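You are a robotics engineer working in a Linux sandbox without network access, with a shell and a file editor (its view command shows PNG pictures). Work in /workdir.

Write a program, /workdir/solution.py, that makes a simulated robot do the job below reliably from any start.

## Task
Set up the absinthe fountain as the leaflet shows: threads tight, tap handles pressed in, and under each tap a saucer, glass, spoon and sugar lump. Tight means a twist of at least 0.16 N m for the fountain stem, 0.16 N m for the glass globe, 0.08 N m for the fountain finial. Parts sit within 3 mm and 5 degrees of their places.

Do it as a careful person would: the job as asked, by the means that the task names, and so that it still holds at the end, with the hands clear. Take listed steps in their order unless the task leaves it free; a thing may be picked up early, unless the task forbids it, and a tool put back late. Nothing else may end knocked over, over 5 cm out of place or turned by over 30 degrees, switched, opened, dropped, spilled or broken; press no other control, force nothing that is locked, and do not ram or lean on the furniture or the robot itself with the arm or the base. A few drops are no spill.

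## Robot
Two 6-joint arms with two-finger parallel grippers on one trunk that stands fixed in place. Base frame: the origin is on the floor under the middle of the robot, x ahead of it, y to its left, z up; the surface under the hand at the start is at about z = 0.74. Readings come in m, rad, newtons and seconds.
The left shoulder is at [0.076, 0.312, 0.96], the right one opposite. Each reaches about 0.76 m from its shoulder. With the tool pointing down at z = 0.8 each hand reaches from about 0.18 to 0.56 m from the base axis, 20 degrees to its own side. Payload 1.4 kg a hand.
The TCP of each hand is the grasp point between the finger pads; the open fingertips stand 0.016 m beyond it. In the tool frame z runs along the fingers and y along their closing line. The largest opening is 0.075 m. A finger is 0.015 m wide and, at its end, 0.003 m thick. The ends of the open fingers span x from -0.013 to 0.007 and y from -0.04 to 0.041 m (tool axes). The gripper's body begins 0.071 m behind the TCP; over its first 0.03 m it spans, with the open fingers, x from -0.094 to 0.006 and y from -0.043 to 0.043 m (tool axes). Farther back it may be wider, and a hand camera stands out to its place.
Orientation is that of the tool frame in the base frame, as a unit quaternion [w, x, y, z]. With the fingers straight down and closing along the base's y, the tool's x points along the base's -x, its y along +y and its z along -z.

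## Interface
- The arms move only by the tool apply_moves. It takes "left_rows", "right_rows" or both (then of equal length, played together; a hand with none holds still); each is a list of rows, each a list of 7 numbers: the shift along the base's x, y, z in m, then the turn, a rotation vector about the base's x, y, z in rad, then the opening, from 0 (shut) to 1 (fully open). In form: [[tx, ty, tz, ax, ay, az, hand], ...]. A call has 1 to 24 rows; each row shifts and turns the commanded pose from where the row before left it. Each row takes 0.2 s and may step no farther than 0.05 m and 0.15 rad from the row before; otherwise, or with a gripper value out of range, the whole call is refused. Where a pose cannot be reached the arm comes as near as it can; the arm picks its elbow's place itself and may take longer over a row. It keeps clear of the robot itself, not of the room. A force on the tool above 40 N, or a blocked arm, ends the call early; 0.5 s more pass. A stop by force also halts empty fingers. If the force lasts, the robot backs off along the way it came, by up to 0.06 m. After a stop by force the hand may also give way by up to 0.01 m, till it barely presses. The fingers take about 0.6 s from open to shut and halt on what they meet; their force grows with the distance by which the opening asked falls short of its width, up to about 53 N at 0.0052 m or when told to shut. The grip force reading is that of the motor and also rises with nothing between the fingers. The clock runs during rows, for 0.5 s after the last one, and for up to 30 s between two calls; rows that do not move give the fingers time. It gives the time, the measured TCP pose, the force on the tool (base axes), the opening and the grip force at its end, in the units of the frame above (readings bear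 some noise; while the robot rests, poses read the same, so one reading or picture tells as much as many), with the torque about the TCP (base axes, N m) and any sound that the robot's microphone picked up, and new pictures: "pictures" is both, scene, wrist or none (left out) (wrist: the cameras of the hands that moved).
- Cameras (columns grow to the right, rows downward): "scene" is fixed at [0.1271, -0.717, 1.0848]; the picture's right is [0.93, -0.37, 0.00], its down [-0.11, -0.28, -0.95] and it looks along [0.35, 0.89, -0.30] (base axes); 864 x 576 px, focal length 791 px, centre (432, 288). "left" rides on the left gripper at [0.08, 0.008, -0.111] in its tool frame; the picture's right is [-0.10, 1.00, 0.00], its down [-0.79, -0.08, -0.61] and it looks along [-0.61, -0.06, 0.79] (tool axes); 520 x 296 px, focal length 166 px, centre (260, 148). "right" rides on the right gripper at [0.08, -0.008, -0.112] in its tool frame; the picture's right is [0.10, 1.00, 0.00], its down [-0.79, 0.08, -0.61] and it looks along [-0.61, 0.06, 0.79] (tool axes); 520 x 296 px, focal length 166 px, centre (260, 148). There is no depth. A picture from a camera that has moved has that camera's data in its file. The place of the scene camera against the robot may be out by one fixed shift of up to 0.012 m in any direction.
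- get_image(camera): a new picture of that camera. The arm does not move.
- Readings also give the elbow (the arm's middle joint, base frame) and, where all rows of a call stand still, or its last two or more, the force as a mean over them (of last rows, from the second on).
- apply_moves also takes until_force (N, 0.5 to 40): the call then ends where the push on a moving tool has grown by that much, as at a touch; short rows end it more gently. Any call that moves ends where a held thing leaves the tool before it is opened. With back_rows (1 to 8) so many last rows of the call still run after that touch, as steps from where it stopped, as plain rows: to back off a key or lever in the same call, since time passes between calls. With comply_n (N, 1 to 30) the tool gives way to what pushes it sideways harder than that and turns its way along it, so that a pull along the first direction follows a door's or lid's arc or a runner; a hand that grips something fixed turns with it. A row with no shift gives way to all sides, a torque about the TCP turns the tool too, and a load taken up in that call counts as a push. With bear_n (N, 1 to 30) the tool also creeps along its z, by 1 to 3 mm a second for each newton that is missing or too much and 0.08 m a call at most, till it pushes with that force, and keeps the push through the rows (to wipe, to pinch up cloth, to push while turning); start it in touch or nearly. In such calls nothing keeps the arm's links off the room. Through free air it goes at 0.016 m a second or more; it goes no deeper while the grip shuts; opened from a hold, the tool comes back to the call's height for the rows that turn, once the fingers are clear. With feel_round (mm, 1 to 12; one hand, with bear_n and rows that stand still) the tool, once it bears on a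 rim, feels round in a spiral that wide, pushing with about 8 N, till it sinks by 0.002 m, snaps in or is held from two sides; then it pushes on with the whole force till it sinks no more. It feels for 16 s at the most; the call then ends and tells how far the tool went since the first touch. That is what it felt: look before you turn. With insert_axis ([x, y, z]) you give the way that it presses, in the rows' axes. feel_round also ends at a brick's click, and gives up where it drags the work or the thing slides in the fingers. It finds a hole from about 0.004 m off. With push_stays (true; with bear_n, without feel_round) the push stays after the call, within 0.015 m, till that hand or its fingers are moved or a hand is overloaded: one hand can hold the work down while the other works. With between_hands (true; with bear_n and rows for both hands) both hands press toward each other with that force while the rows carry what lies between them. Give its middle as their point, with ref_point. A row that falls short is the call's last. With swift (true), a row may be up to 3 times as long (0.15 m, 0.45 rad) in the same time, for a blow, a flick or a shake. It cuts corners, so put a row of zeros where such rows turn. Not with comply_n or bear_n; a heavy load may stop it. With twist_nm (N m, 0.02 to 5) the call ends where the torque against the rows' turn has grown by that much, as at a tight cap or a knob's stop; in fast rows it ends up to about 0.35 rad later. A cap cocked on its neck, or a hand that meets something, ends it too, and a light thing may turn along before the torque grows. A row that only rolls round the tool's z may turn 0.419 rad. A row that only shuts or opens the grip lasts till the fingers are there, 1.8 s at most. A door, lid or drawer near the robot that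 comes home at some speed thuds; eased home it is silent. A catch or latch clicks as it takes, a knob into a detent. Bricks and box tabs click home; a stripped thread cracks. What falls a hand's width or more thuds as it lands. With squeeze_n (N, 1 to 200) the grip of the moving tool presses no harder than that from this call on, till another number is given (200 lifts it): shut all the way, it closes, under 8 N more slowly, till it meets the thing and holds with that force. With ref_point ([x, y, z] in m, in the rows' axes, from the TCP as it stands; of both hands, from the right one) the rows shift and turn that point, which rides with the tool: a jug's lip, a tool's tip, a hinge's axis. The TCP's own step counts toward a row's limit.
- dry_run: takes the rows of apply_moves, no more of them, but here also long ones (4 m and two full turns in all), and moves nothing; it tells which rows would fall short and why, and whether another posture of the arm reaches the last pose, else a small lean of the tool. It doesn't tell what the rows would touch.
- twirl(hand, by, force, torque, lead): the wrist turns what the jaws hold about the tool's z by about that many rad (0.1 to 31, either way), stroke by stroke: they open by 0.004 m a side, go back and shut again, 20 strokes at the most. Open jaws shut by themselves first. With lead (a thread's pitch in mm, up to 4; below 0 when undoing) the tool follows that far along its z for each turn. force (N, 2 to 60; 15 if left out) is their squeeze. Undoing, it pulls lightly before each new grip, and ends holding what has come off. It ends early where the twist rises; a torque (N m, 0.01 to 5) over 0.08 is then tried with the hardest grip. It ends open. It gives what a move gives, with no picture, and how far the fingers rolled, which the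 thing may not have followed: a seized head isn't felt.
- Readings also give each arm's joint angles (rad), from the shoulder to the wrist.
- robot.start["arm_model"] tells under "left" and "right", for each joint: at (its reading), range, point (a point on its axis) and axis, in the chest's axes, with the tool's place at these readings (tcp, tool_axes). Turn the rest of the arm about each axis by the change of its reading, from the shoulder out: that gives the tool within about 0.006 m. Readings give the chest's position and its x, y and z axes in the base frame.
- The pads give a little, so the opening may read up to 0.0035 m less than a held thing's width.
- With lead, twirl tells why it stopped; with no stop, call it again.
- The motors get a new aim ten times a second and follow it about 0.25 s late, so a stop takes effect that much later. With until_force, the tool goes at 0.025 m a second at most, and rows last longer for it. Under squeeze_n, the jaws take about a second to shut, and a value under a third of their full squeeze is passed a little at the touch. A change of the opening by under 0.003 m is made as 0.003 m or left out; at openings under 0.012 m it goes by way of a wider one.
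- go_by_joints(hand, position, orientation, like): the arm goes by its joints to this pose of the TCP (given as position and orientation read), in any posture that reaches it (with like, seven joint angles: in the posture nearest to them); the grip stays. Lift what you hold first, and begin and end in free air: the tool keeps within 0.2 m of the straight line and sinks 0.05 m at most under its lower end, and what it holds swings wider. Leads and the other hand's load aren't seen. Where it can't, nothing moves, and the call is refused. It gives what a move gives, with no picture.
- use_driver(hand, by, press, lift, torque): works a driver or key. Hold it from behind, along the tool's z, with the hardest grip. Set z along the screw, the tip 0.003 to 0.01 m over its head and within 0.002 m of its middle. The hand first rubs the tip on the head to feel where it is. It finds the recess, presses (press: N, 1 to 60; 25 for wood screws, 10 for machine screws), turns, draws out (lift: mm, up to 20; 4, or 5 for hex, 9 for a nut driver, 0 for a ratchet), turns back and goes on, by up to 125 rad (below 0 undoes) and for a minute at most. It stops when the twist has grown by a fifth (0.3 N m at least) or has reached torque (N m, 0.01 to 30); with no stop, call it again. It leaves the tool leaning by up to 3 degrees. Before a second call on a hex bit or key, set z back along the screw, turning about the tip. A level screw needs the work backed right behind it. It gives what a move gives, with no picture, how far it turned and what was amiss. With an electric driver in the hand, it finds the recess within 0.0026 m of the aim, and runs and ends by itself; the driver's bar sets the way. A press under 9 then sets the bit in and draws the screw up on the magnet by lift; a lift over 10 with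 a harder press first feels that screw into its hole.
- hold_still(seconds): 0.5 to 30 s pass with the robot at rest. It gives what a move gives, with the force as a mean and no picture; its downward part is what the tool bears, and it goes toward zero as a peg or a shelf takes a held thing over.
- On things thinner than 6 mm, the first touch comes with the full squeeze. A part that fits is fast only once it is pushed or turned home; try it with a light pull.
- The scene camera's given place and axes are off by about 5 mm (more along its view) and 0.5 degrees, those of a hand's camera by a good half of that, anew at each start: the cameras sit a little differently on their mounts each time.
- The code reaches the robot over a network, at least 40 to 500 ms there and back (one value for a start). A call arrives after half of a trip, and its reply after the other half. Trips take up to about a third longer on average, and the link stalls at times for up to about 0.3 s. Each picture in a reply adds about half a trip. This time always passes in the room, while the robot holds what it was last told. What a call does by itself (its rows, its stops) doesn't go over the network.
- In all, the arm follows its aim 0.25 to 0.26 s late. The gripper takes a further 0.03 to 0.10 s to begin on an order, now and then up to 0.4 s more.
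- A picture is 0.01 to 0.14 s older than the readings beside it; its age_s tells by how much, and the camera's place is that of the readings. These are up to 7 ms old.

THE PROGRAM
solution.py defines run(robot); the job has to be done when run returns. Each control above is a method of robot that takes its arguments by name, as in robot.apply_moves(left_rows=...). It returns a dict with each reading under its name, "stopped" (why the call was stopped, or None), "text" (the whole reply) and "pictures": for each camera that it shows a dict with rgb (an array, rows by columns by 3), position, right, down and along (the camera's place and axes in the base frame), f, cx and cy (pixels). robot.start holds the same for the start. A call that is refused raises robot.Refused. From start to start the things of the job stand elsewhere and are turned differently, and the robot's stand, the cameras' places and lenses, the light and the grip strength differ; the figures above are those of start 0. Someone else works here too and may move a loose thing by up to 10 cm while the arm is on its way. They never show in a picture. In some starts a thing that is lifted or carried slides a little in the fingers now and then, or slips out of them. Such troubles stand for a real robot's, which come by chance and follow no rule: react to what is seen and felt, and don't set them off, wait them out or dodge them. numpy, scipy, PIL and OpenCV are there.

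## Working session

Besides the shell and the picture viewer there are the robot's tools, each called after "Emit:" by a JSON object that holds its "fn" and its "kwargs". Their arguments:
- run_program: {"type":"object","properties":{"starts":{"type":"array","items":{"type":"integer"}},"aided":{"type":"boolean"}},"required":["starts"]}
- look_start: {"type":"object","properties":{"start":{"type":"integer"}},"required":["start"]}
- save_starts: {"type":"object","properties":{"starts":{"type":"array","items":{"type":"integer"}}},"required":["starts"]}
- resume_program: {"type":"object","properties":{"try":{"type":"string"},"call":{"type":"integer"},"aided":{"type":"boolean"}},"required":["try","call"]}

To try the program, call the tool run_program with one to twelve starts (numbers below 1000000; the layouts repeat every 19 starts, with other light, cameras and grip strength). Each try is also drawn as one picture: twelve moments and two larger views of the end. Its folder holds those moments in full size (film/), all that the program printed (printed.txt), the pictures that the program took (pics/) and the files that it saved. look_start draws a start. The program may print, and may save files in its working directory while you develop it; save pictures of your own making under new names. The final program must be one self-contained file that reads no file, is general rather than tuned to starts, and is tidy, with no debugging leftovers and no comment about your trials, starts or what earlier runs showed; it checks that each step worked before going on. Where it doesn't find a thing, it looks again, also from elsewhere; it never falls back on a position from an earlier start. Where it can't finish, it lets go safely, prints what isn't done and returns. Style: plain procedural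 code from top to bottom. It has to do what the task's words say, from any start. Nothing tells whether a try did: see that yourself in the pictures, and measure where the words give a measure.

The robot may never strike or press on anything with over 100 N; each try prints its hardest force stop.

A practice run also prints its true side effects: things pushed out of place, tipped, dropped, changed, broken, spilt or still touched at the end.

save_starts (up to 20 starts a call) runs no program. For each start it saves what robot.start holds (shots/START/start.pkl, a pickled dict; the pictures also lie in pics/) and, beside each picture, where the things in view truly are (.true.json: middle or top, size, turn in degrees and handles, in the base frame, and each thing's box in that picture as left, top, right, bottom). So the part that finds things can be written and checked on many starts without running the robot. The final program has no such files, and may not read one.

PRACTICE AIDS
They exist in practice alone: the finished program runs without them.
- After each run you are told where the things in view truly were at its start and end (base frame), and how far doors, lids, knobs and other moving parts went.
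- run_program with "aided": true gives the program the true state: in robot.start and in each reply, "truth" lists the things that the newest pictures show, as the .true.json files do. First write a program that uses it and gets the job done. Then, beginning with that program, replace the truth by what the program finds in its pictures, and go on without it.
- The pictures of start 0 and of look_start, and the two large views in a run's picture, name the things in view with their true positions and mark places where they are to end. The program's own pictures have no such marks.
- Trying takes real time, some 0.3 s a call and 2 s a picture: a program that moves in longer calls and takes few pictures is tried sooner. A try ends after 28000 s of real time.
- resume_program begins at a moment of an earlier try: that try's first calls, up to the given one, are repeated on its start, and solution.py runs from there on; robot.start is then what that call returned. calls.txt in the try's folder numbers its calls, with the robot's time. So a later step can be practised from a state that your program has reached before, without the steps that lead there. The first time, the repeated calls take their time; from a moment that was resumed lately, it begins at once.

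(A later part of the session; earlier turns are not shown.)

```bash
cd /workdir; cp final_051.py solution.py; cat runs/052_start96/log.txt | tail -40; cat t/dev.py; cat src/find.py
```

```text
  144   stock plinth 0.77 [-58.8   7.6  20.3]
  144   stock leaflet 0.85 [123.7   2.7 134.4]
  144   leaflet d[0.2 -1.2 0.5] r[0.2 0.2 0.2]
  144   stock saucer 1 0.67 [-203.5  505.9   10.2]
  144   stock saucer 2 0.64 [-52.5 505.7  10.7]
  144   stock holder 0.88 [-180.9 -286.6    8.6]
  144   stock bar 0.67 [-210.3  -11.5   36.6]
  144   stock bar stand 0.71 [-210.6  -11.8   15.7]
  144   stock rack 0.37 [-84.8 337.1   6.2]
  144   stock washer 0.97 [-205.4  198.9   17.3]
  144   stock washer stand 0.81 [-205.2  199.    10.8]
  144   stock lid 0.89 [ -69.  -256.2   17.9]
  144   stock stem 0.78 [ 97.7 254.8  20.7]
  144   stock dish 0.41 [-101.4 -500.6    3.1]
  144   stock finial 0.60 [-132.5 -401.2   11. ]
  144   stock handle 1 0.53 [-232.9 -291.7    7.5]
  144   stock handle 2 0.47 [  -3.1 -383.8    7.9]
  144   stock spoon 1 0.54 [-83.7 296.9  13.4]
  144   stock spoon 2 0.51 [-79.9 376.7  12.9]
  144   stock globe 0.43 [ 148.4 -300.3   70.3]
  144   stock glass 1 0.47 [ 94.  453.8  62.5]
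  144   stock glass 2 0.42 [103.9 552.4  62.8]
  144   stock guard 0.40 [  43.6 -288.8   57.7]
  144   stock sugar 1 0.63 [-109.6 -515.4   10.6]
  144   stock sugar 2 0.61 [ -92.6 -486.    10.7]
  144 checkpoint stock call 94 cpu 43
  144 end cpu 43
import os
os.environ['OPENBLAS_NUM_THREADS']='1'
import sys,pickle,time,glob,json
sys.path.insert(0,'/workdir/t')
for _m in open('/workdir/src/ORDER').read().split():
    exec(compile(open(f'/workdir/src/{_m}.py').read(),f'/workdir/src/{_m}.py','exec'))
from mont import mont
np.set_printoptions(precision=3,suppress=True,linewidth=200)
def reset():
    for h in HANDS: S.offset[h]=np.zeros(6);S.flex[h]=USUAL_FLEX.copy();S.mount[h]=nominal_mount(h);S.held[h]=None
def truth(start):
    out={}
    for c in ['scene','left','right']:
        for t in json.load(open(f'/workdir/shots/{start%19}/pics/000_{c}.true.json'))['things']:
            out[(t['name'],tuple(t['centre']))]=t
    return list(out.values())
def load(start,run='006'):
    d=pickle.load(open(f'/workdir/runs/{run if start<12 else "008"}_start{start}/survey.pkl','rb'))
    S.offset,S.flex,S.mount,S.views,S.now,S.aim,S.gap=d['offset'],d['flex'],d['mount'],d['views'],d['now'],d['aim'],d['gap']
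    S.held={h:None for h in HANDS};S.sag={h:np.zeros(6) for h in HANDS};S.things={};S.fields={};S.calibration=d['cal'];S.pairs=d['pairs']
    return d
def cloud():
    P=S.pairs;V=S.views
    first=np.cumsum([0]+[len(v.spots) for v in V[:30]]);spots=np.concatenate([v.spots for v in V[:30]]);T=np.array([v.pose for v in V])
    a=np.einsum('nij,nj->ni',T[P[:,0],:3,:3],spots[first[P[:,0]]+P[:,1]]);b=np.einsum('nij,nj->ni',T[P[:,2],:3,:3],spots[first[P[:,2]]+P[:,3]])
    ca,cb=T[P[:,0],:3,3],T[P[:,2],:3,3];n=np.cross(a,b);nn=(n*n).sum(1)
    ta=(np.cross(cb-ca,b)*n).sum(1)/nn;tb=(np.cross(cb-ca,a)*n).sum(1)/nn
    ok=(nn>0.3**2)&(ta>0.05)&(tb>0.05)&(ta<.6)&(tb<.6)
    return ((ca+a*ta[:,None]+cb+b*tb[:,None])/2)[ok]
def rectify(v,T,xs,ys):
    G=np.stack([*np.meshgrid(xs,ys),np.zeros((len(ys),len(xs)))],-1)
    u,d=project(v,G@T[:3,:3].T+T[:3,3]);u=np.float32(u);u[d<.02]=-99
    return cv2.remap(v.rgb,u[...,0],u[...,1],cv2.INTER_CUBIC),cv2.remap(1-hand_mask(v),u[...,0],u[...,1],cv2.INTER_NEAREST)>0,d
def ortho(views,T,xs,ys):
    A=[]
    for v in views:
        im,ok,d=rectify(v,T,xs,ys);A.append(np.where((ok&(d<.5))[...,None],np.float32(im),np.nan))
    import warnings;warnings.simplefilter('ignore')
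    return np.uint8(np.nan_to_num(np.nanmedian(A,0)))
def grid(im,xs,ys,step,every=1):
    im=np.ascontiguousarray(im);ov=im.copy()
    for ax,vals in enumerate((xs,ys)):
        for k in range(int(np.ceil(min(vals)/step)),int(np.floor(max(vals)/step))+1):
            p=int(round((k*step-vals[0])/(vals[1]-vals[0])))
            cv2.line(ov,*([(p,0),(p,9999)] if ax==0 else [(0,p),(9999,p)]),(0,255,255) if k%every==0 else (0,140,140),1)
            if k%every==0: cv2.putText(im,'%g'%round(k*step*1000),(p+2,10) if ax==0 else (0,p-2),0,.38,(255,255,0),1);cv2.putText(ov,'%g'%round(k*step*1000),(p+2,10) if ax==0 else (0,p-2),0,.38,(255,255,0),1)
    return cv2.addWeighted(im,.7,ov,.3,0)
def close():
    load(0);return pickle.load(open('/workdir/runs/007_start0/close.pkl','rb'))
def facing(v,X,up=EZ):
    z=unit(X-v.pose[:3,3]);x=unit(np.cross(z,up));return pose(np.stack([x,np.cross(z,x),z],1),X)
def upgrade(V):
    for v in V:
        if hasattr(v,'tools'): v.mask=hand_mask(v);continue
        P=v.pose.copy();T=v.tool.copy();q=v.q.copy()
        v.time=1.0;v.gaps={v.hand:v.gap,other(v.hand):.075};v.facing=rest_joints(other(v.hand))-S.offset[other(v.hand)];v.facing_torque=np.zeros(6)
        place_view(v);v.pose,v.tool,v.q=P,T,q;v.tools[v.hand]=T;prepare(v)
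    return V
def overlay(v,items,X,r,size=380,aspect=.76,up=EZ,skip=()):
    T=facing(v,X,up);xs=np.linspace(-r,r,size);k=int(size*(1-aspect)/2);ys=xs[k:size-k];im=rectify(v,T,xs,ys)[0];eye=v.pose[:3,3]
    for form,place in items:
        e=edges_in(v,form,place,screens_before(v,carry(place,form.centre),form.size,skip),most=600);d=e.points-eye;P=eye+d*(((X-eye)@T[:3,2])/(d@T[:3,2]))[:,None];L=carry(inv(T),P)
        for (x,y,_),o in zip(L,e.outline): cv2.circle(im,(int((x-xs[0])/(xs[1]-xs[0])*16),int((y-ys[0])/(xs[1]-xs[0])*16)),12,(0,255,0) if o else (255,0,255),-1,cv2.LINE_AA,4)
    return im
def found(s):
    load(s);upgrade(S.views);S.table,P=pickle.load(open(f'/workdir/t/found{s}.pkl','rb'))
    for n,p in P.items(): add_thing(n,SHAPES[n.rstrip(' 12')],p)
    add_thing('room',SURROUNDINGS,S.table)
def topview(scale=450,extra=()):
    im=np.full((int(.75*scale),int(1.45*scale),3),30,np.uint8);px=lambda P:np.int32(np.c_[(.98-P[:,1])*scale,(.88-P[:,0])*scale])
    cv2.fillConvexPoly(im,cv2.convexHull(px(carry(S.table,TABLE.corners))),(70,75,85))
    for h in HANDS:
        for r in (.5,.6,.7): cv2.circle(im,tuple(px(np.array([[.06,.3*SIDE[h]]]))[0]),int(r*scale),(0,110,0) if h=='left' else (110,0,0),1)
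    col={GOLD:(230,180,0),STEEL:(170,190,200),GLASS:(90,200,230),WHITE:(235,235,235),WOOD:(150,100,60),RED:(255,0,0),BLUE:(0,0,255),BLACK:(0,0,0),GREY:(120,120,120)}
    A=[(carry(t.pose,t.shape.skin),t.shape.paints) for t in S.things.values() if t.kind in SHAPES]+[(P,np.full(len(P),RED)) for P in extra]
    P=np.concatenate([a for a,_ in A]);M=np.concatenate([m for _,m in A]);o=np.argsort(P[:,2])
    for (u,v),m in zip(px(P[o]),M[o]): cv2.circle(im,(int(u),int(v)),0,col[m],-1)
    return im
def state(run,cp):
    d=pickle.load(open(f'/workdir/runs/{run}/cp_{cp}.pkl','rb'));things=d.pop('things');held=d.pop('held');S.__dict__.update(d);S.things={}
    for n,t in things.items(): add_thing(n,SURROUNDINGS if n=='room' else SHAPES[n.rstrip(' 12')],t['pose']).__dict__.update(t)
    S.held={h:S.things.get(n) for h,n in held.items()}
    C=pickle.load(open(f'/workdir/runs/{run}/calls.pkl','rb'));S.now=[c[3] for c in C if c[0]<=S.count and c[1]!='get_image'][-1]
    S.views=pickle.load(open(f'/workdir/runs/{run}/views.pkl','rb'));return S.views
def dpose(A,B):
    return 'd%s r%s'%(((B[:3,3]-A[:3,3])*1000).round(1),np.degrees(rotvec(B[:3,:3]@A[:3,:3].T)).round(2))
def fitload(run,k):
    d=sorted(glob.glob(f'/workdir/runs/{run}*'),key=len)[0];f=pickle.load(open(f'{d}/fits/f{k:03d}.pkl','rb'));S.table=f['table'];S.things={};S.fields={}
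    for n,t in f['things'].items(): add_thing(n,SURROUNDINGS if n=='room' else SHAPES[t['kind'].replace('ghost ','')],t['pose']).__dict__.update(t)
    for t in S.things.values(): t.parent=S.things.get(t.parent)
    S.held={h:next((t for t in S.things.values() if t.hand==h),None) for h in HANDS}
    V=[Bag(**{a:(cv2.imdecode(b,-1) if a in('rgb','mask') else b) for a,b in pickle.load(open(f'{d}/fits/v{i:03d}.pkl','rb')).items()}) for i in f['views']]
    return Bag(**f),S.things[f['name']],V
def crop(v,items,X,r,skip=(),n=400):
    z=unit(X-v.pose[:3,3]);x=unit(np.cross(z,EZ));T=pose(np.stack([x,np.cross(z,x),z],1),X);xs=np.linspace(-r,r,n);eye=v.pose[:3,3]
    u=np.float32(project(v,carry(T,np.stack([*np.meshgrid(xs,xs),np.zeros((n,n))],-1)))[0]);im=cv2.remap(v.rgb,u[...,0],u[...,1],cv2.INTER_CUBIC)
    for form,place in items:
        e=edges_in(v,form,place,screens_before(v,carry(place,form.centre),form.size,skip),most=150);d=e.points-eye;L=carry(inv(T),eye+d*(((X-eye)@z)/(d@z))[:,None])
        for a,b,_ in L: cv2.circle(im,(int((a-xs[0])/(xs[1]-xs[0])*16),int((b-xs[0])/(xs[1]-xs[0])*16)),12,(0,255,0),-1,cv2.LINE_AA,4)
    return im
def note(*a): pass
def log(*a): print(*a)
def moment(run,k,cp,count=None):
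    """state at fit k of a run (calibration from checkpoint cp), with the fit applied"""
    d=sorted(glob.glob(f'/workdir/runs/{run}*'),key=len)[0];st=int(d.split('start')[-1])
    if cp: c=pickle.load(open(cp if '/' in cp else f'{d}/cp_{cp}.pkl','rb'))
    else: load(st);c=dict(adrift=set())
    for key in('things','held','last','count'): c.pop(key,0)
    S.__dict__.update(c);f,th,V=fitload(run,k);C=pickle.load(open(f'{d}/calls.pkl','rb'))
    last=[x for x in C if x[1]!='get_image' and x[3]['clock']<=V[-1].time+.01][-1];S.now=last[3];S.aim=last[4]
    if f.hand: th.in_hand=f.place
    else: th.pose=f.place
    return f,th,V
def ghosts():
    G={n:add_thing('ghost '+n,S.things[n].shape,np.eye(4)) for n,p,seat in STEPS[:2]+STEPS[3:6]}
    for n,p,seat in STEPS[:2]+STEPS[3:6]: G[n].pose=(G[p].pose if p in G else S.things[p].pose)@seat;G[n].since=1e9
def cpload(run,cp):
    d=f'/workdir/runs/{run}';c=pickle.load(open(f'{d}/cp_{cp}.pkl','rb'));things=c.pop('things');held=c.pop('held');S.now=c.pop('last');c.pop('count');S.__dict__.update(c);S.things={};S.fields={}
    for n,t in things.items(): add_thing(n,SURROUNDINGS if n=='room' else SHAPES[t['kind']],t['pose']).__dict__.update(t)
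    for t in S.things.values(): t.parent=S.things.get(t.parent)
    S.held={h:S.things.get(n) for h,n in held.items()}
PAINTED = {GOLD: GOLD, WOOD: WOOD, RED: RED, BLUE: BLUE, BLACK: BLACK, WHITE: WHITE, STEEL: WHITE}


def on_table(x, y, yaw, rest):
    return S.table @ pose(axis_turn(2, yaw), np.stack(np.broadcast_arrays(x, y, 0), -1)) @ rest


def up():
    return S.table[:3, 2]


def horizontal(vector):
    return vector - (vector @ up()) * up()


def middle(thing):
    return carry(world_pose(thing), thing.shape.centre)


def height_over_table(thing):
    """How high the lowest of a thing is over the table, leaving out what hangs over its edge."""
    points = carry(inv(S.table) @ thing.pose, thing.shape.links[:, 0])
    return points[(np.abs(points[:, :2]) < TABLE_HALF - 0.005).all(1), 2].min(initial=points[:, 2].max())


def height_doubt(form, place):
    """How unsure the height of a resting thing is; much more so if what it would rest on lies beyond the table's edge."""
    points = carry(inv(S.table) @ place, form.links[:, 0])
    return 0.006 if (np.abs(points[points[:, 2] < 0.002, :2]) > TABLE_HALF - 0.003).any() else 0.0013


def grid_over(low, high, step):
    return [np.arange(a, b + step / 2, step) for a, b in zip(low, high)]


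def level_warp(view, image, xs, ys, height):
    """What a picture shows at the cells of a level grid over the table, and how far ahead these lie."""
    M = (inv(view.pose) @ S.table)[:3] @ np.array([[xs[1] - xs[0], 0, xs[0]], [0, ys[1] - ys[0], ys[0]], [0, 0, height], [0, 0, 1]])
    H = np.array([[view.f, 0, view.centre[0]], [0, view.f, view.centre[1]], [0, 0, 1]]) @ M
    depth = np.float32(M[2, 0] * np.arange(len(xs)) + M[2, 2]) + np.float32(M[2, 1] * np.arange(len(ys)))[:, None]
    return cv2.warpPerspective(image, H, (len(xs), len(ys)), flags=cv2.INTER_LINEAR | cv2.WARP_INVERSE_MAP), depth


def cover(mask, view, piece, place):
    pixels, depth = project(view, carry(place @ piece.place, piece.skin[::len(piece.skin) // 500 + 1, :3]))
    if (depth > 0.02).sum() > 3:
        outline = cv2.convexHull(np.int32(pixels[depth > 0.02].round()))
        cv2.polylines(cv2.fillConvexPoly(mask, outline, 1), [outline], True, 1, 3)
    return mask


def open_view(view, paint=None, skip=()):
    """The pixels that show neither an arm nor a known thing of that paint."""
    mask = view.mask.copy()
    pixels, depth = project(view, view.arm[:, :3])
    for (u, v), d, r in zip(pixels[depth > 0.05], depth[depth > 0.05], view.arm[depth > 0.05, 3]):
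        cv2.circle(mask, (int(u), int(v)), int(r / d * view.f), 1, -1)
    for thing in S.things.values():
        for piece in thing.shape.pieces:
            if thing.name not in skip and not thing.lost and paint is not None and PAINTED.get(piece.material) == paint:
                cover(mask, view, piece, place_in(view, thing))
    return np.float32(mask == 0)


def paint_layers(views, paint, xs, ys, heights, skip):
    """For each height, how well the pictures agree that the cells of a grid have that paint."""
    sums = np.zeros((len(heights), len(ys), len(xs), 2), np.float32)
    leaflet = S.things.get("leaflet")
    board = inv(leaflet.pose @ leaflet.shape.pieces[0].place) @ S.table if leaflet else np.eye(4)
    behind = [board[0, 0] * xs + board[0, 1] * ys[:, None] + board[0, 2] * height + board[0, 3] > 0 for height in heights]
    for view in views:
        free = open_view(view, paint, skip)
        screen = cover(np.zeros_like(free), view, leaflet.shape.pieces[0], leaflet.pose) if leaflet else 0 * free
        image = np.dstack([np.float32(likeness(view, np.float32(view.rgb), paint)) * free, free, screen])
        for total, height, far in zip(sums, heights, behind):
            seen, depth = level_warp(view, image, xs, ys, height)
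            total += seen[..., :2] * ((depth > 0.04) * (1 - far * seen[..., 2]) / (depth * depth + 0.02))[..., None]
    return sums[..., 0] / (sums[..., 1] + 4)


def yaws_of(form, rest, step):
    upright = rest[2, 2] > 0.999
    if upright and form.folds == 0:
        return np.zeros(1)
    span = 2 * np.pi / (form.folds if upright else 1)
    return np.linspace(0, span, int(np.clip(span * form.size / step, 6, 72)), endpoint=False)


def best_cells(scores, yaws, xs, ys, rest, apart, count):
    """The places at the highest peaks of scores that are given for each yaw and cell."""
    top = scores.max(0)
    rows, columns = np.nonzero(top == ndimage.maximum_filter(top, 2 * int(apart / (xs[1] - xs[0])) + 1))
    found = []
    for k in np.argsort(-top[rows, columns])[:count]:
        i, j = rows[k], columns[k]
        found.append((float(top[i, j]), on_table(xs[j], ys[i], yaws[scores[:, i, j].argmax()], rest)))
    return found


def paint_scan(form, rest, views, low, high, skip=()):
    """Likely places of a shape on the table, going by its colours."""
    cell = np.clip(form.size / 22, 0.003, 0.007)
    xs, ys = grid_over(low - form.size / 2, high + form.size / 2, cell)
    side = np.arange(-int(form.size / cell) - 4, int(form.size / cell) + 5) * cell
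    flat = np.stack(np.meshgrid(side, side), -1).reshape(-1, 2)
    yaws = yaws_of(form, rest, 2.2 * cell)
    scores = np.zeros((len(yaws), len(ys), len(xs)), np.float32)
    heights = carry(rest, form.skin)[:, 2]
    shown = form.normals @ rest[2, :3] > -0.3
    paints = {PAINTED[m] for m in set(form.paints) if m in PAINTED and (form.paints == m).mean() > 0.03}
    for paint in paints:
        pieces = [p for p in form.pieces if PAINTED.get(p.material) == paint]
        own = shown & np.isin(form.paints, [p.material for p in pieces])
        levels = np.unique(np.round(np.percentile(heights[own], (15, 40, 65, 90)) / 0.003)) * 0.003
        away = np.array([pieces_distance(pieces, carry(inv(rest), np.c_[flat, np.full(len(flat), z)])) for z in levels])
        inside, around = away < 0.53 * cell, (away > 1.3 * cell) & (away < 3.7 * cell)
        masks = np.float32(inside / inside.sum() - 0.8 * around / around.sum()).reshape(len(levels), len(side), -1)
        for layer, mask in zip(paint_layers(views, paint, xs, ys, levels, skip), masks):
            for score, yaw in zip(scores, yaws):
                turn = cv2.getRotationMatrix2D((len(side) // 2,) * 2, -np.degrees(yaw), 1)
                score += cv2.filter2D(layer, -1, cv2.warpAffine(mask, turn, mask.shape)) / len(paints)
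    scores[:, :, (xs < low[0]) | (xs > high[0])] = -1
    scores[:, (ys < low[1]) | (ys > high[1])] = -1
    return best_cells(scores, yaws, xs, ys, rest, min(form.size / 2, 0.02), 5)


def edge_field(view):
    """For eight directions, how much more of an edge each pixel is near than its surroundings are; last, if it is in view."""
    if id(view) not in S.fields:
        image = cv2.GaussianBlur(np.float32(view.rgb), (0, 0), 0.6)
        gx, gy = cv2.Sobel(image, -1, 1, 0) / 8, cv2.Sobel(image, -1, 0, 1) / 8
        xx, yy, xy, light = (cv2.transform(x, THIRDS[None]) for x in (gx * gx, gy * gy, gx * gy, image))
        free, fields = open_view(view), []
        strength = free * (xx + yy) / (xx + yy + (0.5 * view.grain + 0.03 * (light + 20)) ** 2)
        for angle in np.float32(np.arange(8) * np.pi / 4):
            along = np.square(np.square(0.5 + ((xx - yy) * np.cos(angle) + 2 * xy * np.sin(angle)) / (2 * (xx + yy) + 1e-6)))
            near = cv2.GaussianBlur(cv2.dilate(strength * along, np.ones((3, 3))), (0, 0), 1.05)
            fields.append(near - 0.8 * cv2.blur(near, (19, 19)))
        S.fields[id(view)] = view, np.int8(100 * free * np.array(fields + [free]))
    return S.fields[id(view)][1]


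def edge_scores(view, form, place, shifts, most=40):
    """How well a picture shows a shape's edges when it is shifted from a place, and how much of them it could show."""
    edges = edges_in(view, form, place, most=most)
    if len(edges.points) <= 8:
        return np.zeros((2,) + shifts.shape[:-1])
    pixels = project(view, edges.points + shifts[..., None, :])[0]
    u, v = np.moveaxis(np.clip(np.rint(pixels), 0, 2 * view.centre).astype(int), -1, 0)
    turn = np.rint(np.arctan2(edges.across[:, 1], edges.across[:, 0]) * 8 / np.pi).astype(int) % 8
    return np.array([edge_field(view)[turn, v, u].sum(-1), edge_field(view)[8, v, u].sum(-1)])


def edge_scan(form, rest, views, low, high, skip=()):
    """Likely places of a shape on the table, going by its edges."""
    step = np.clip(form.size / 10, 0.002, 0.004)
    xs, ys = grid_over(low, high, step)
    yaws = yaws_of(form, rest, 2.5 * step)
    scores, weights = np.zeros((2, len(yaws), len(ys), len(xs)), np.float32)
    tiles = [(rows, columns) for rows in np.array_split(np.arange(len(ys)), int(np.ptp(ys) / 0.075) + 1)
             for columns in np.array_split(np.arange(len(xs)), int(np.ptp(xs) / 0.075) + 1)]
    centres = [carry(on_table(xs[c].mean(), ys[r].mean(), 0, rest), form.centre) for r, c in tiles]
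    chosen = [best_views(views, centre, 7) for centre in centres]
    for view in views:
        own = [tile for tile, some in zip(tiles, chosen) if any(v is view for v in some)]
        for (rows, columns), k in product(own, range(len(yaws))):
            x, y = xs[columns], ys[rows]
            shifts = np.stack(np.meshgrid(x - x.mean(), y - y.mean()), -1) @ S.table[:3, :2].T
            score, weight = edge_scores(view, form, on_table(x.mean(), y.mean(), yaws[k], rest), shifts)
            scores[k][np.ix_(rows, columns)] += score
            weights[k][np.ix_(rows, columns)] += weight
    return best_cells(scores / (weights + 4000), yaws, xs, ys, rest, min(form.size / 2, 0.02), 5)


def best_views(views, point, count):
    """Near pictures that show a point from different sides."""
    shown = [v for v in views if in_picture(v, *project(v, point), 12) and not behind_hand(v, point)[0]]
    ways = np.array([v.pose[:3, 3] - point for v in shown]).reshape(-1, 3)
    cost, chosen = np.log(norm(ways, axis=1)), []
    if "leaflet" in S.things and shown:
        cost += 2 * blocked(opaque(SHAPES["leaflet"], S.things["leaflet"].pose, -0.005), point + ways, point)
    for _ in range(min(count, len(shown))):
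        k = cost.argmin()
        chosen.append(shown[k])
        cost += 0.4 * np.exp((unit(ways) @ unit(ways[k]) - 1) / 0.05)
        cost[k] = np.inf
    return chosen


def paint_agreement(form, place, views, skip=(), hand=None):
    """The share of a shape's visible skin that has the right colour in the pictures."""
    shares, weights = [0.5], [1e-3]
    for view in views:
        seen = place if hand is None else view.tools[hand] @ place
        points, eye = carry(seen, form.skin), view.pose[:3, 3]
        facing = (unit(eye - points) * (form.normals @ seen[:3, :3].T)).sum(1)
        kept = np.nonzero((facing > 0.4) & in_picture(view, *project(view, points)) & np.isin(form.paints, (GOLD, WOOD, RED, WHITE)))[0]
        kept = kept[::len(kept) // 120 + 1]
        screens = opaque(form, seen) + screens_before(view, carry(seen, form.centre), form.size, skip)
        kept = kept[~blocked(screens, points[kept], eye) & ~behind_arm(view, points[kept])]
        for material in set(form.paints[kept]):
            own = kept[form.paints[kept] == material]
            shares.append(likeness(view, lookup(view.rgb, project(view, points[own])[0][None])[0].astype(np.float32), material).mean())
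            weights.append(len(own))
    return np.average(shares, weights=weights)


def intrusion(form, place, skip):
    """How deep a shape at a place would lie in the known things."""
    points = carry(place, form.skin[::3])
    if any(t.shape is form and t.name not in skip and not t.lost and norm(middle(t) - carry(place, form.centre)) < 0.7 * form.size for t in S.things.values()):
        return form.size
    return max(-room_for(points, 0.0, skip), 0)


def confirm(form, start, views, skip=(), shift=0.008):
    """Fits a shape that rests on the table to the pictures, and scores how well it explains them."""
    views = best_views(views, carry(start, form.centre), 8)
    ranges = [r for r in (0.008, 0.006, 0.004, 0.003, 0.002) if r <= shift] + [0.001, 0.0005]
    tilt = 0.01 if start[:3, 2] @ up() > 0.99 else 0.03
    result = fit([guess(form, start, doubt(start, shift, height_doubt(form, start), tilt, 0.3, up()), skip)], views, ranges)
    result.paint = paint_agreement(form, result.place, views, skip)
    result.score = result.support * (1 if GLASS in form.paints else 0.5 + result.paint) * ramp(intrusion(form, result.place, skip), 0.012, 0.005)
    return result


def find_table(views):
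    """Finds the table's outline in a picture from above that is put together from the views."""
    xs, ys = grid_over((0.05, -0.7), (0.98, 1.15), 0.004)
    layers = []
    for view in views:
        seen, depth = level_warp(view, np.dstack([np.log(view.rgb * view.balance + 10), open_view(view)]), xs, ys, 0)
        layers.append(np.where((seen[..., 3:] > 0.99) & (np.abs(depth[..., None] - 0.3) < 0.25), seen[..., :3], 9).astype(np.float16))
    layers = np.sort(layers, 0)
    top = np.float32(np.take_along_axis(layers, (layers < 9).sum(0, keepdims=True) // 2, 0)[0])
    change = top - np.median(top[(np.abs(ys + 0.1) < 0.2)][:, np.abs(xs - 0.5) < 0.2], (0, 1))
    like = np.float32(np.exp(-change.var(2) / 0.04 ** 2 - change.mean(2) ** 2 / 0.5 ** 2))
    beyond = (np.abs(np.stack(np.meshgrid(*grid_over(-TABLE_HALF - 0.12, TABLE_HALF + 0.12, 0.004)), -1)) - TABLE_HALF).max(-1)
    mask = np.float32(-np.sign(beyond) * (np.abs(beyond) < 0.018))
    yaws = rad(np.arange(-10, 10.1, 0.5))
    turns = [cv2.getRotationMatrix2D((mask.shape[1] / 2, mask.shape[0] / 2), -np.degrees(yaw), 1) for yaw in yaws]
    scores = np.array([cv2.filter2D(like, -1, cv2.warpAffine(mask, turn, mask.shape[::-1]), borderType=cv2.BORDER_CONSTANT) for turn in turns])
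    start = best_cells(scores, yaws, xs, ys, np.eye(4), 0.05, 1)[0][1]
    S.table = fit([guess(TABLE, start, doubt(start, 0.01, 0.01, 0.02, 0.02))], views, (0.01, 0.008, 0.006, 0.004, 0.003, 0.002, 0.001, 0.001)).place


def search(kind, views, low, high, skip=(), thorough=False):
    """The best fit of a kind of thing within a part of the table, or None."""
    form = SHAPES[kind]
    scan = edge_scan if thorough or kind in ("glass", "guard", "sugar", "globe") else paint_scan
    sought, rests = BALL if kind == "globe" else form, form.rests[:None if thorough else form.usual]
    proposals = sorted((p for rest in (BALL.rests if sought is BALL else rests) for p in scan(sought, rest, views, low, high, skip)), key=lambda p: -p[0])
    starts = [start for value, start in proposals if value > 0.5 * proposals[0][0] and intrusion(sought, start, skip) < 0.02][:4 + 3 * thorough]
    results = sorted((confirm(sought, start, views, skip) for start in starts), key=lambda r: -r.score)
    if results and any(rest[2, 2] < 0.9 for rest in rests):
        spots = [carry(inv(S.table) @ r.place, sought.centre)[:2] for r in results[:1 + (sought is BALL)]]
        results = [] if sought is BALL else results
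        for spot, rest in product(spots, rests):
            near = edge_scan(form, rest, views, spot - form.size / 4, spot + form.size / 4, skip)
            results += [confirm(form, start, views, skip, 0.004) for value, start in near[:2] if value > 0.7 * near[0][0]]
    return max(results, key=lambda r: r.score, default=None)


def square_leaflet(start, points, views):
    """The best fit of the leaflet near a place: the points of its print give the plane of its face, and its edges the rest."""
    form, offsets = SHAPES["leaflet"], np.arange(-0.1, 0.1, 0.002)
    places, counts = [start @ pose(axis_turn(2, yaw)) for yaw in rad(np.arange(-15, 15.1, 0.5))], []
    for place in places:
        x, y, z = carry(inv(place), points).T
        counts.append(np.histogram((x - z * np.tan(rad(30)))[(np.abs(y) < 0.22) & (np.abs(z - 0.145) < 0.12)], offsets)[0])
    turn, offset = np.unravel_index(ndimage.gaussian_filter(np.float32(counts), 1).argmax(), np.shape(counts))
    starts = [places[turn] @ pose(p=(offsets[offset] + 0.001, y, 0)) for y in np.arange(-0.05, 0.051, 0.01)]
    results = [fit([guess(form, place, doubt(place, 0.008, 0.0013, 0.004, 0.01, up()), ["leaflet"])], best_views(views, carry(place, form.centre), 12),
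                   (0.008, 0.006, 0.004, 0.002, 0.001)) for place in starts]
    return max(results, key=lambda result: result.support - 15 * abs(carry(inv(result.start), result.place[:3, 3])[0]))


def level_table(views):
    """Sets the table's plane by the heights at which the things on it are seen."""
    rows = []
    for thing in [t for t in S.things.values() if t.kind in ("plinth", "saucer", "lid", "dish", "holder", "rack", "washer stand", "bar stand", "guard")]:
        result = fit([guess(thing.shape, thing.pose, doubt(thing.pose, 0.004, 0.005, 0.01, 0.03, up()), [thing.name])],
                     best_views(views, middle(thing), 12), (0.003, 0.002, 0.001, 0.0005))
        thing.pose = result.place
        x, y, z = carry(inv(S.table), result.place[:3, 3])
        rows.append(np.array([1, x, y, z]) / np.sqrt(result.spread[5, 5] + 0.0005 ** 2))
    rows = np.r_[rows, np.diag([100, 200, 200, 0])]
    lift, along_x, along_y = np.linalg.lstsq(rows[:, :3], rows[:, 3])[0]
    S.table = S.table @ pose(rot([along_y, -along_x, 0]), (0, 0, lift))
```

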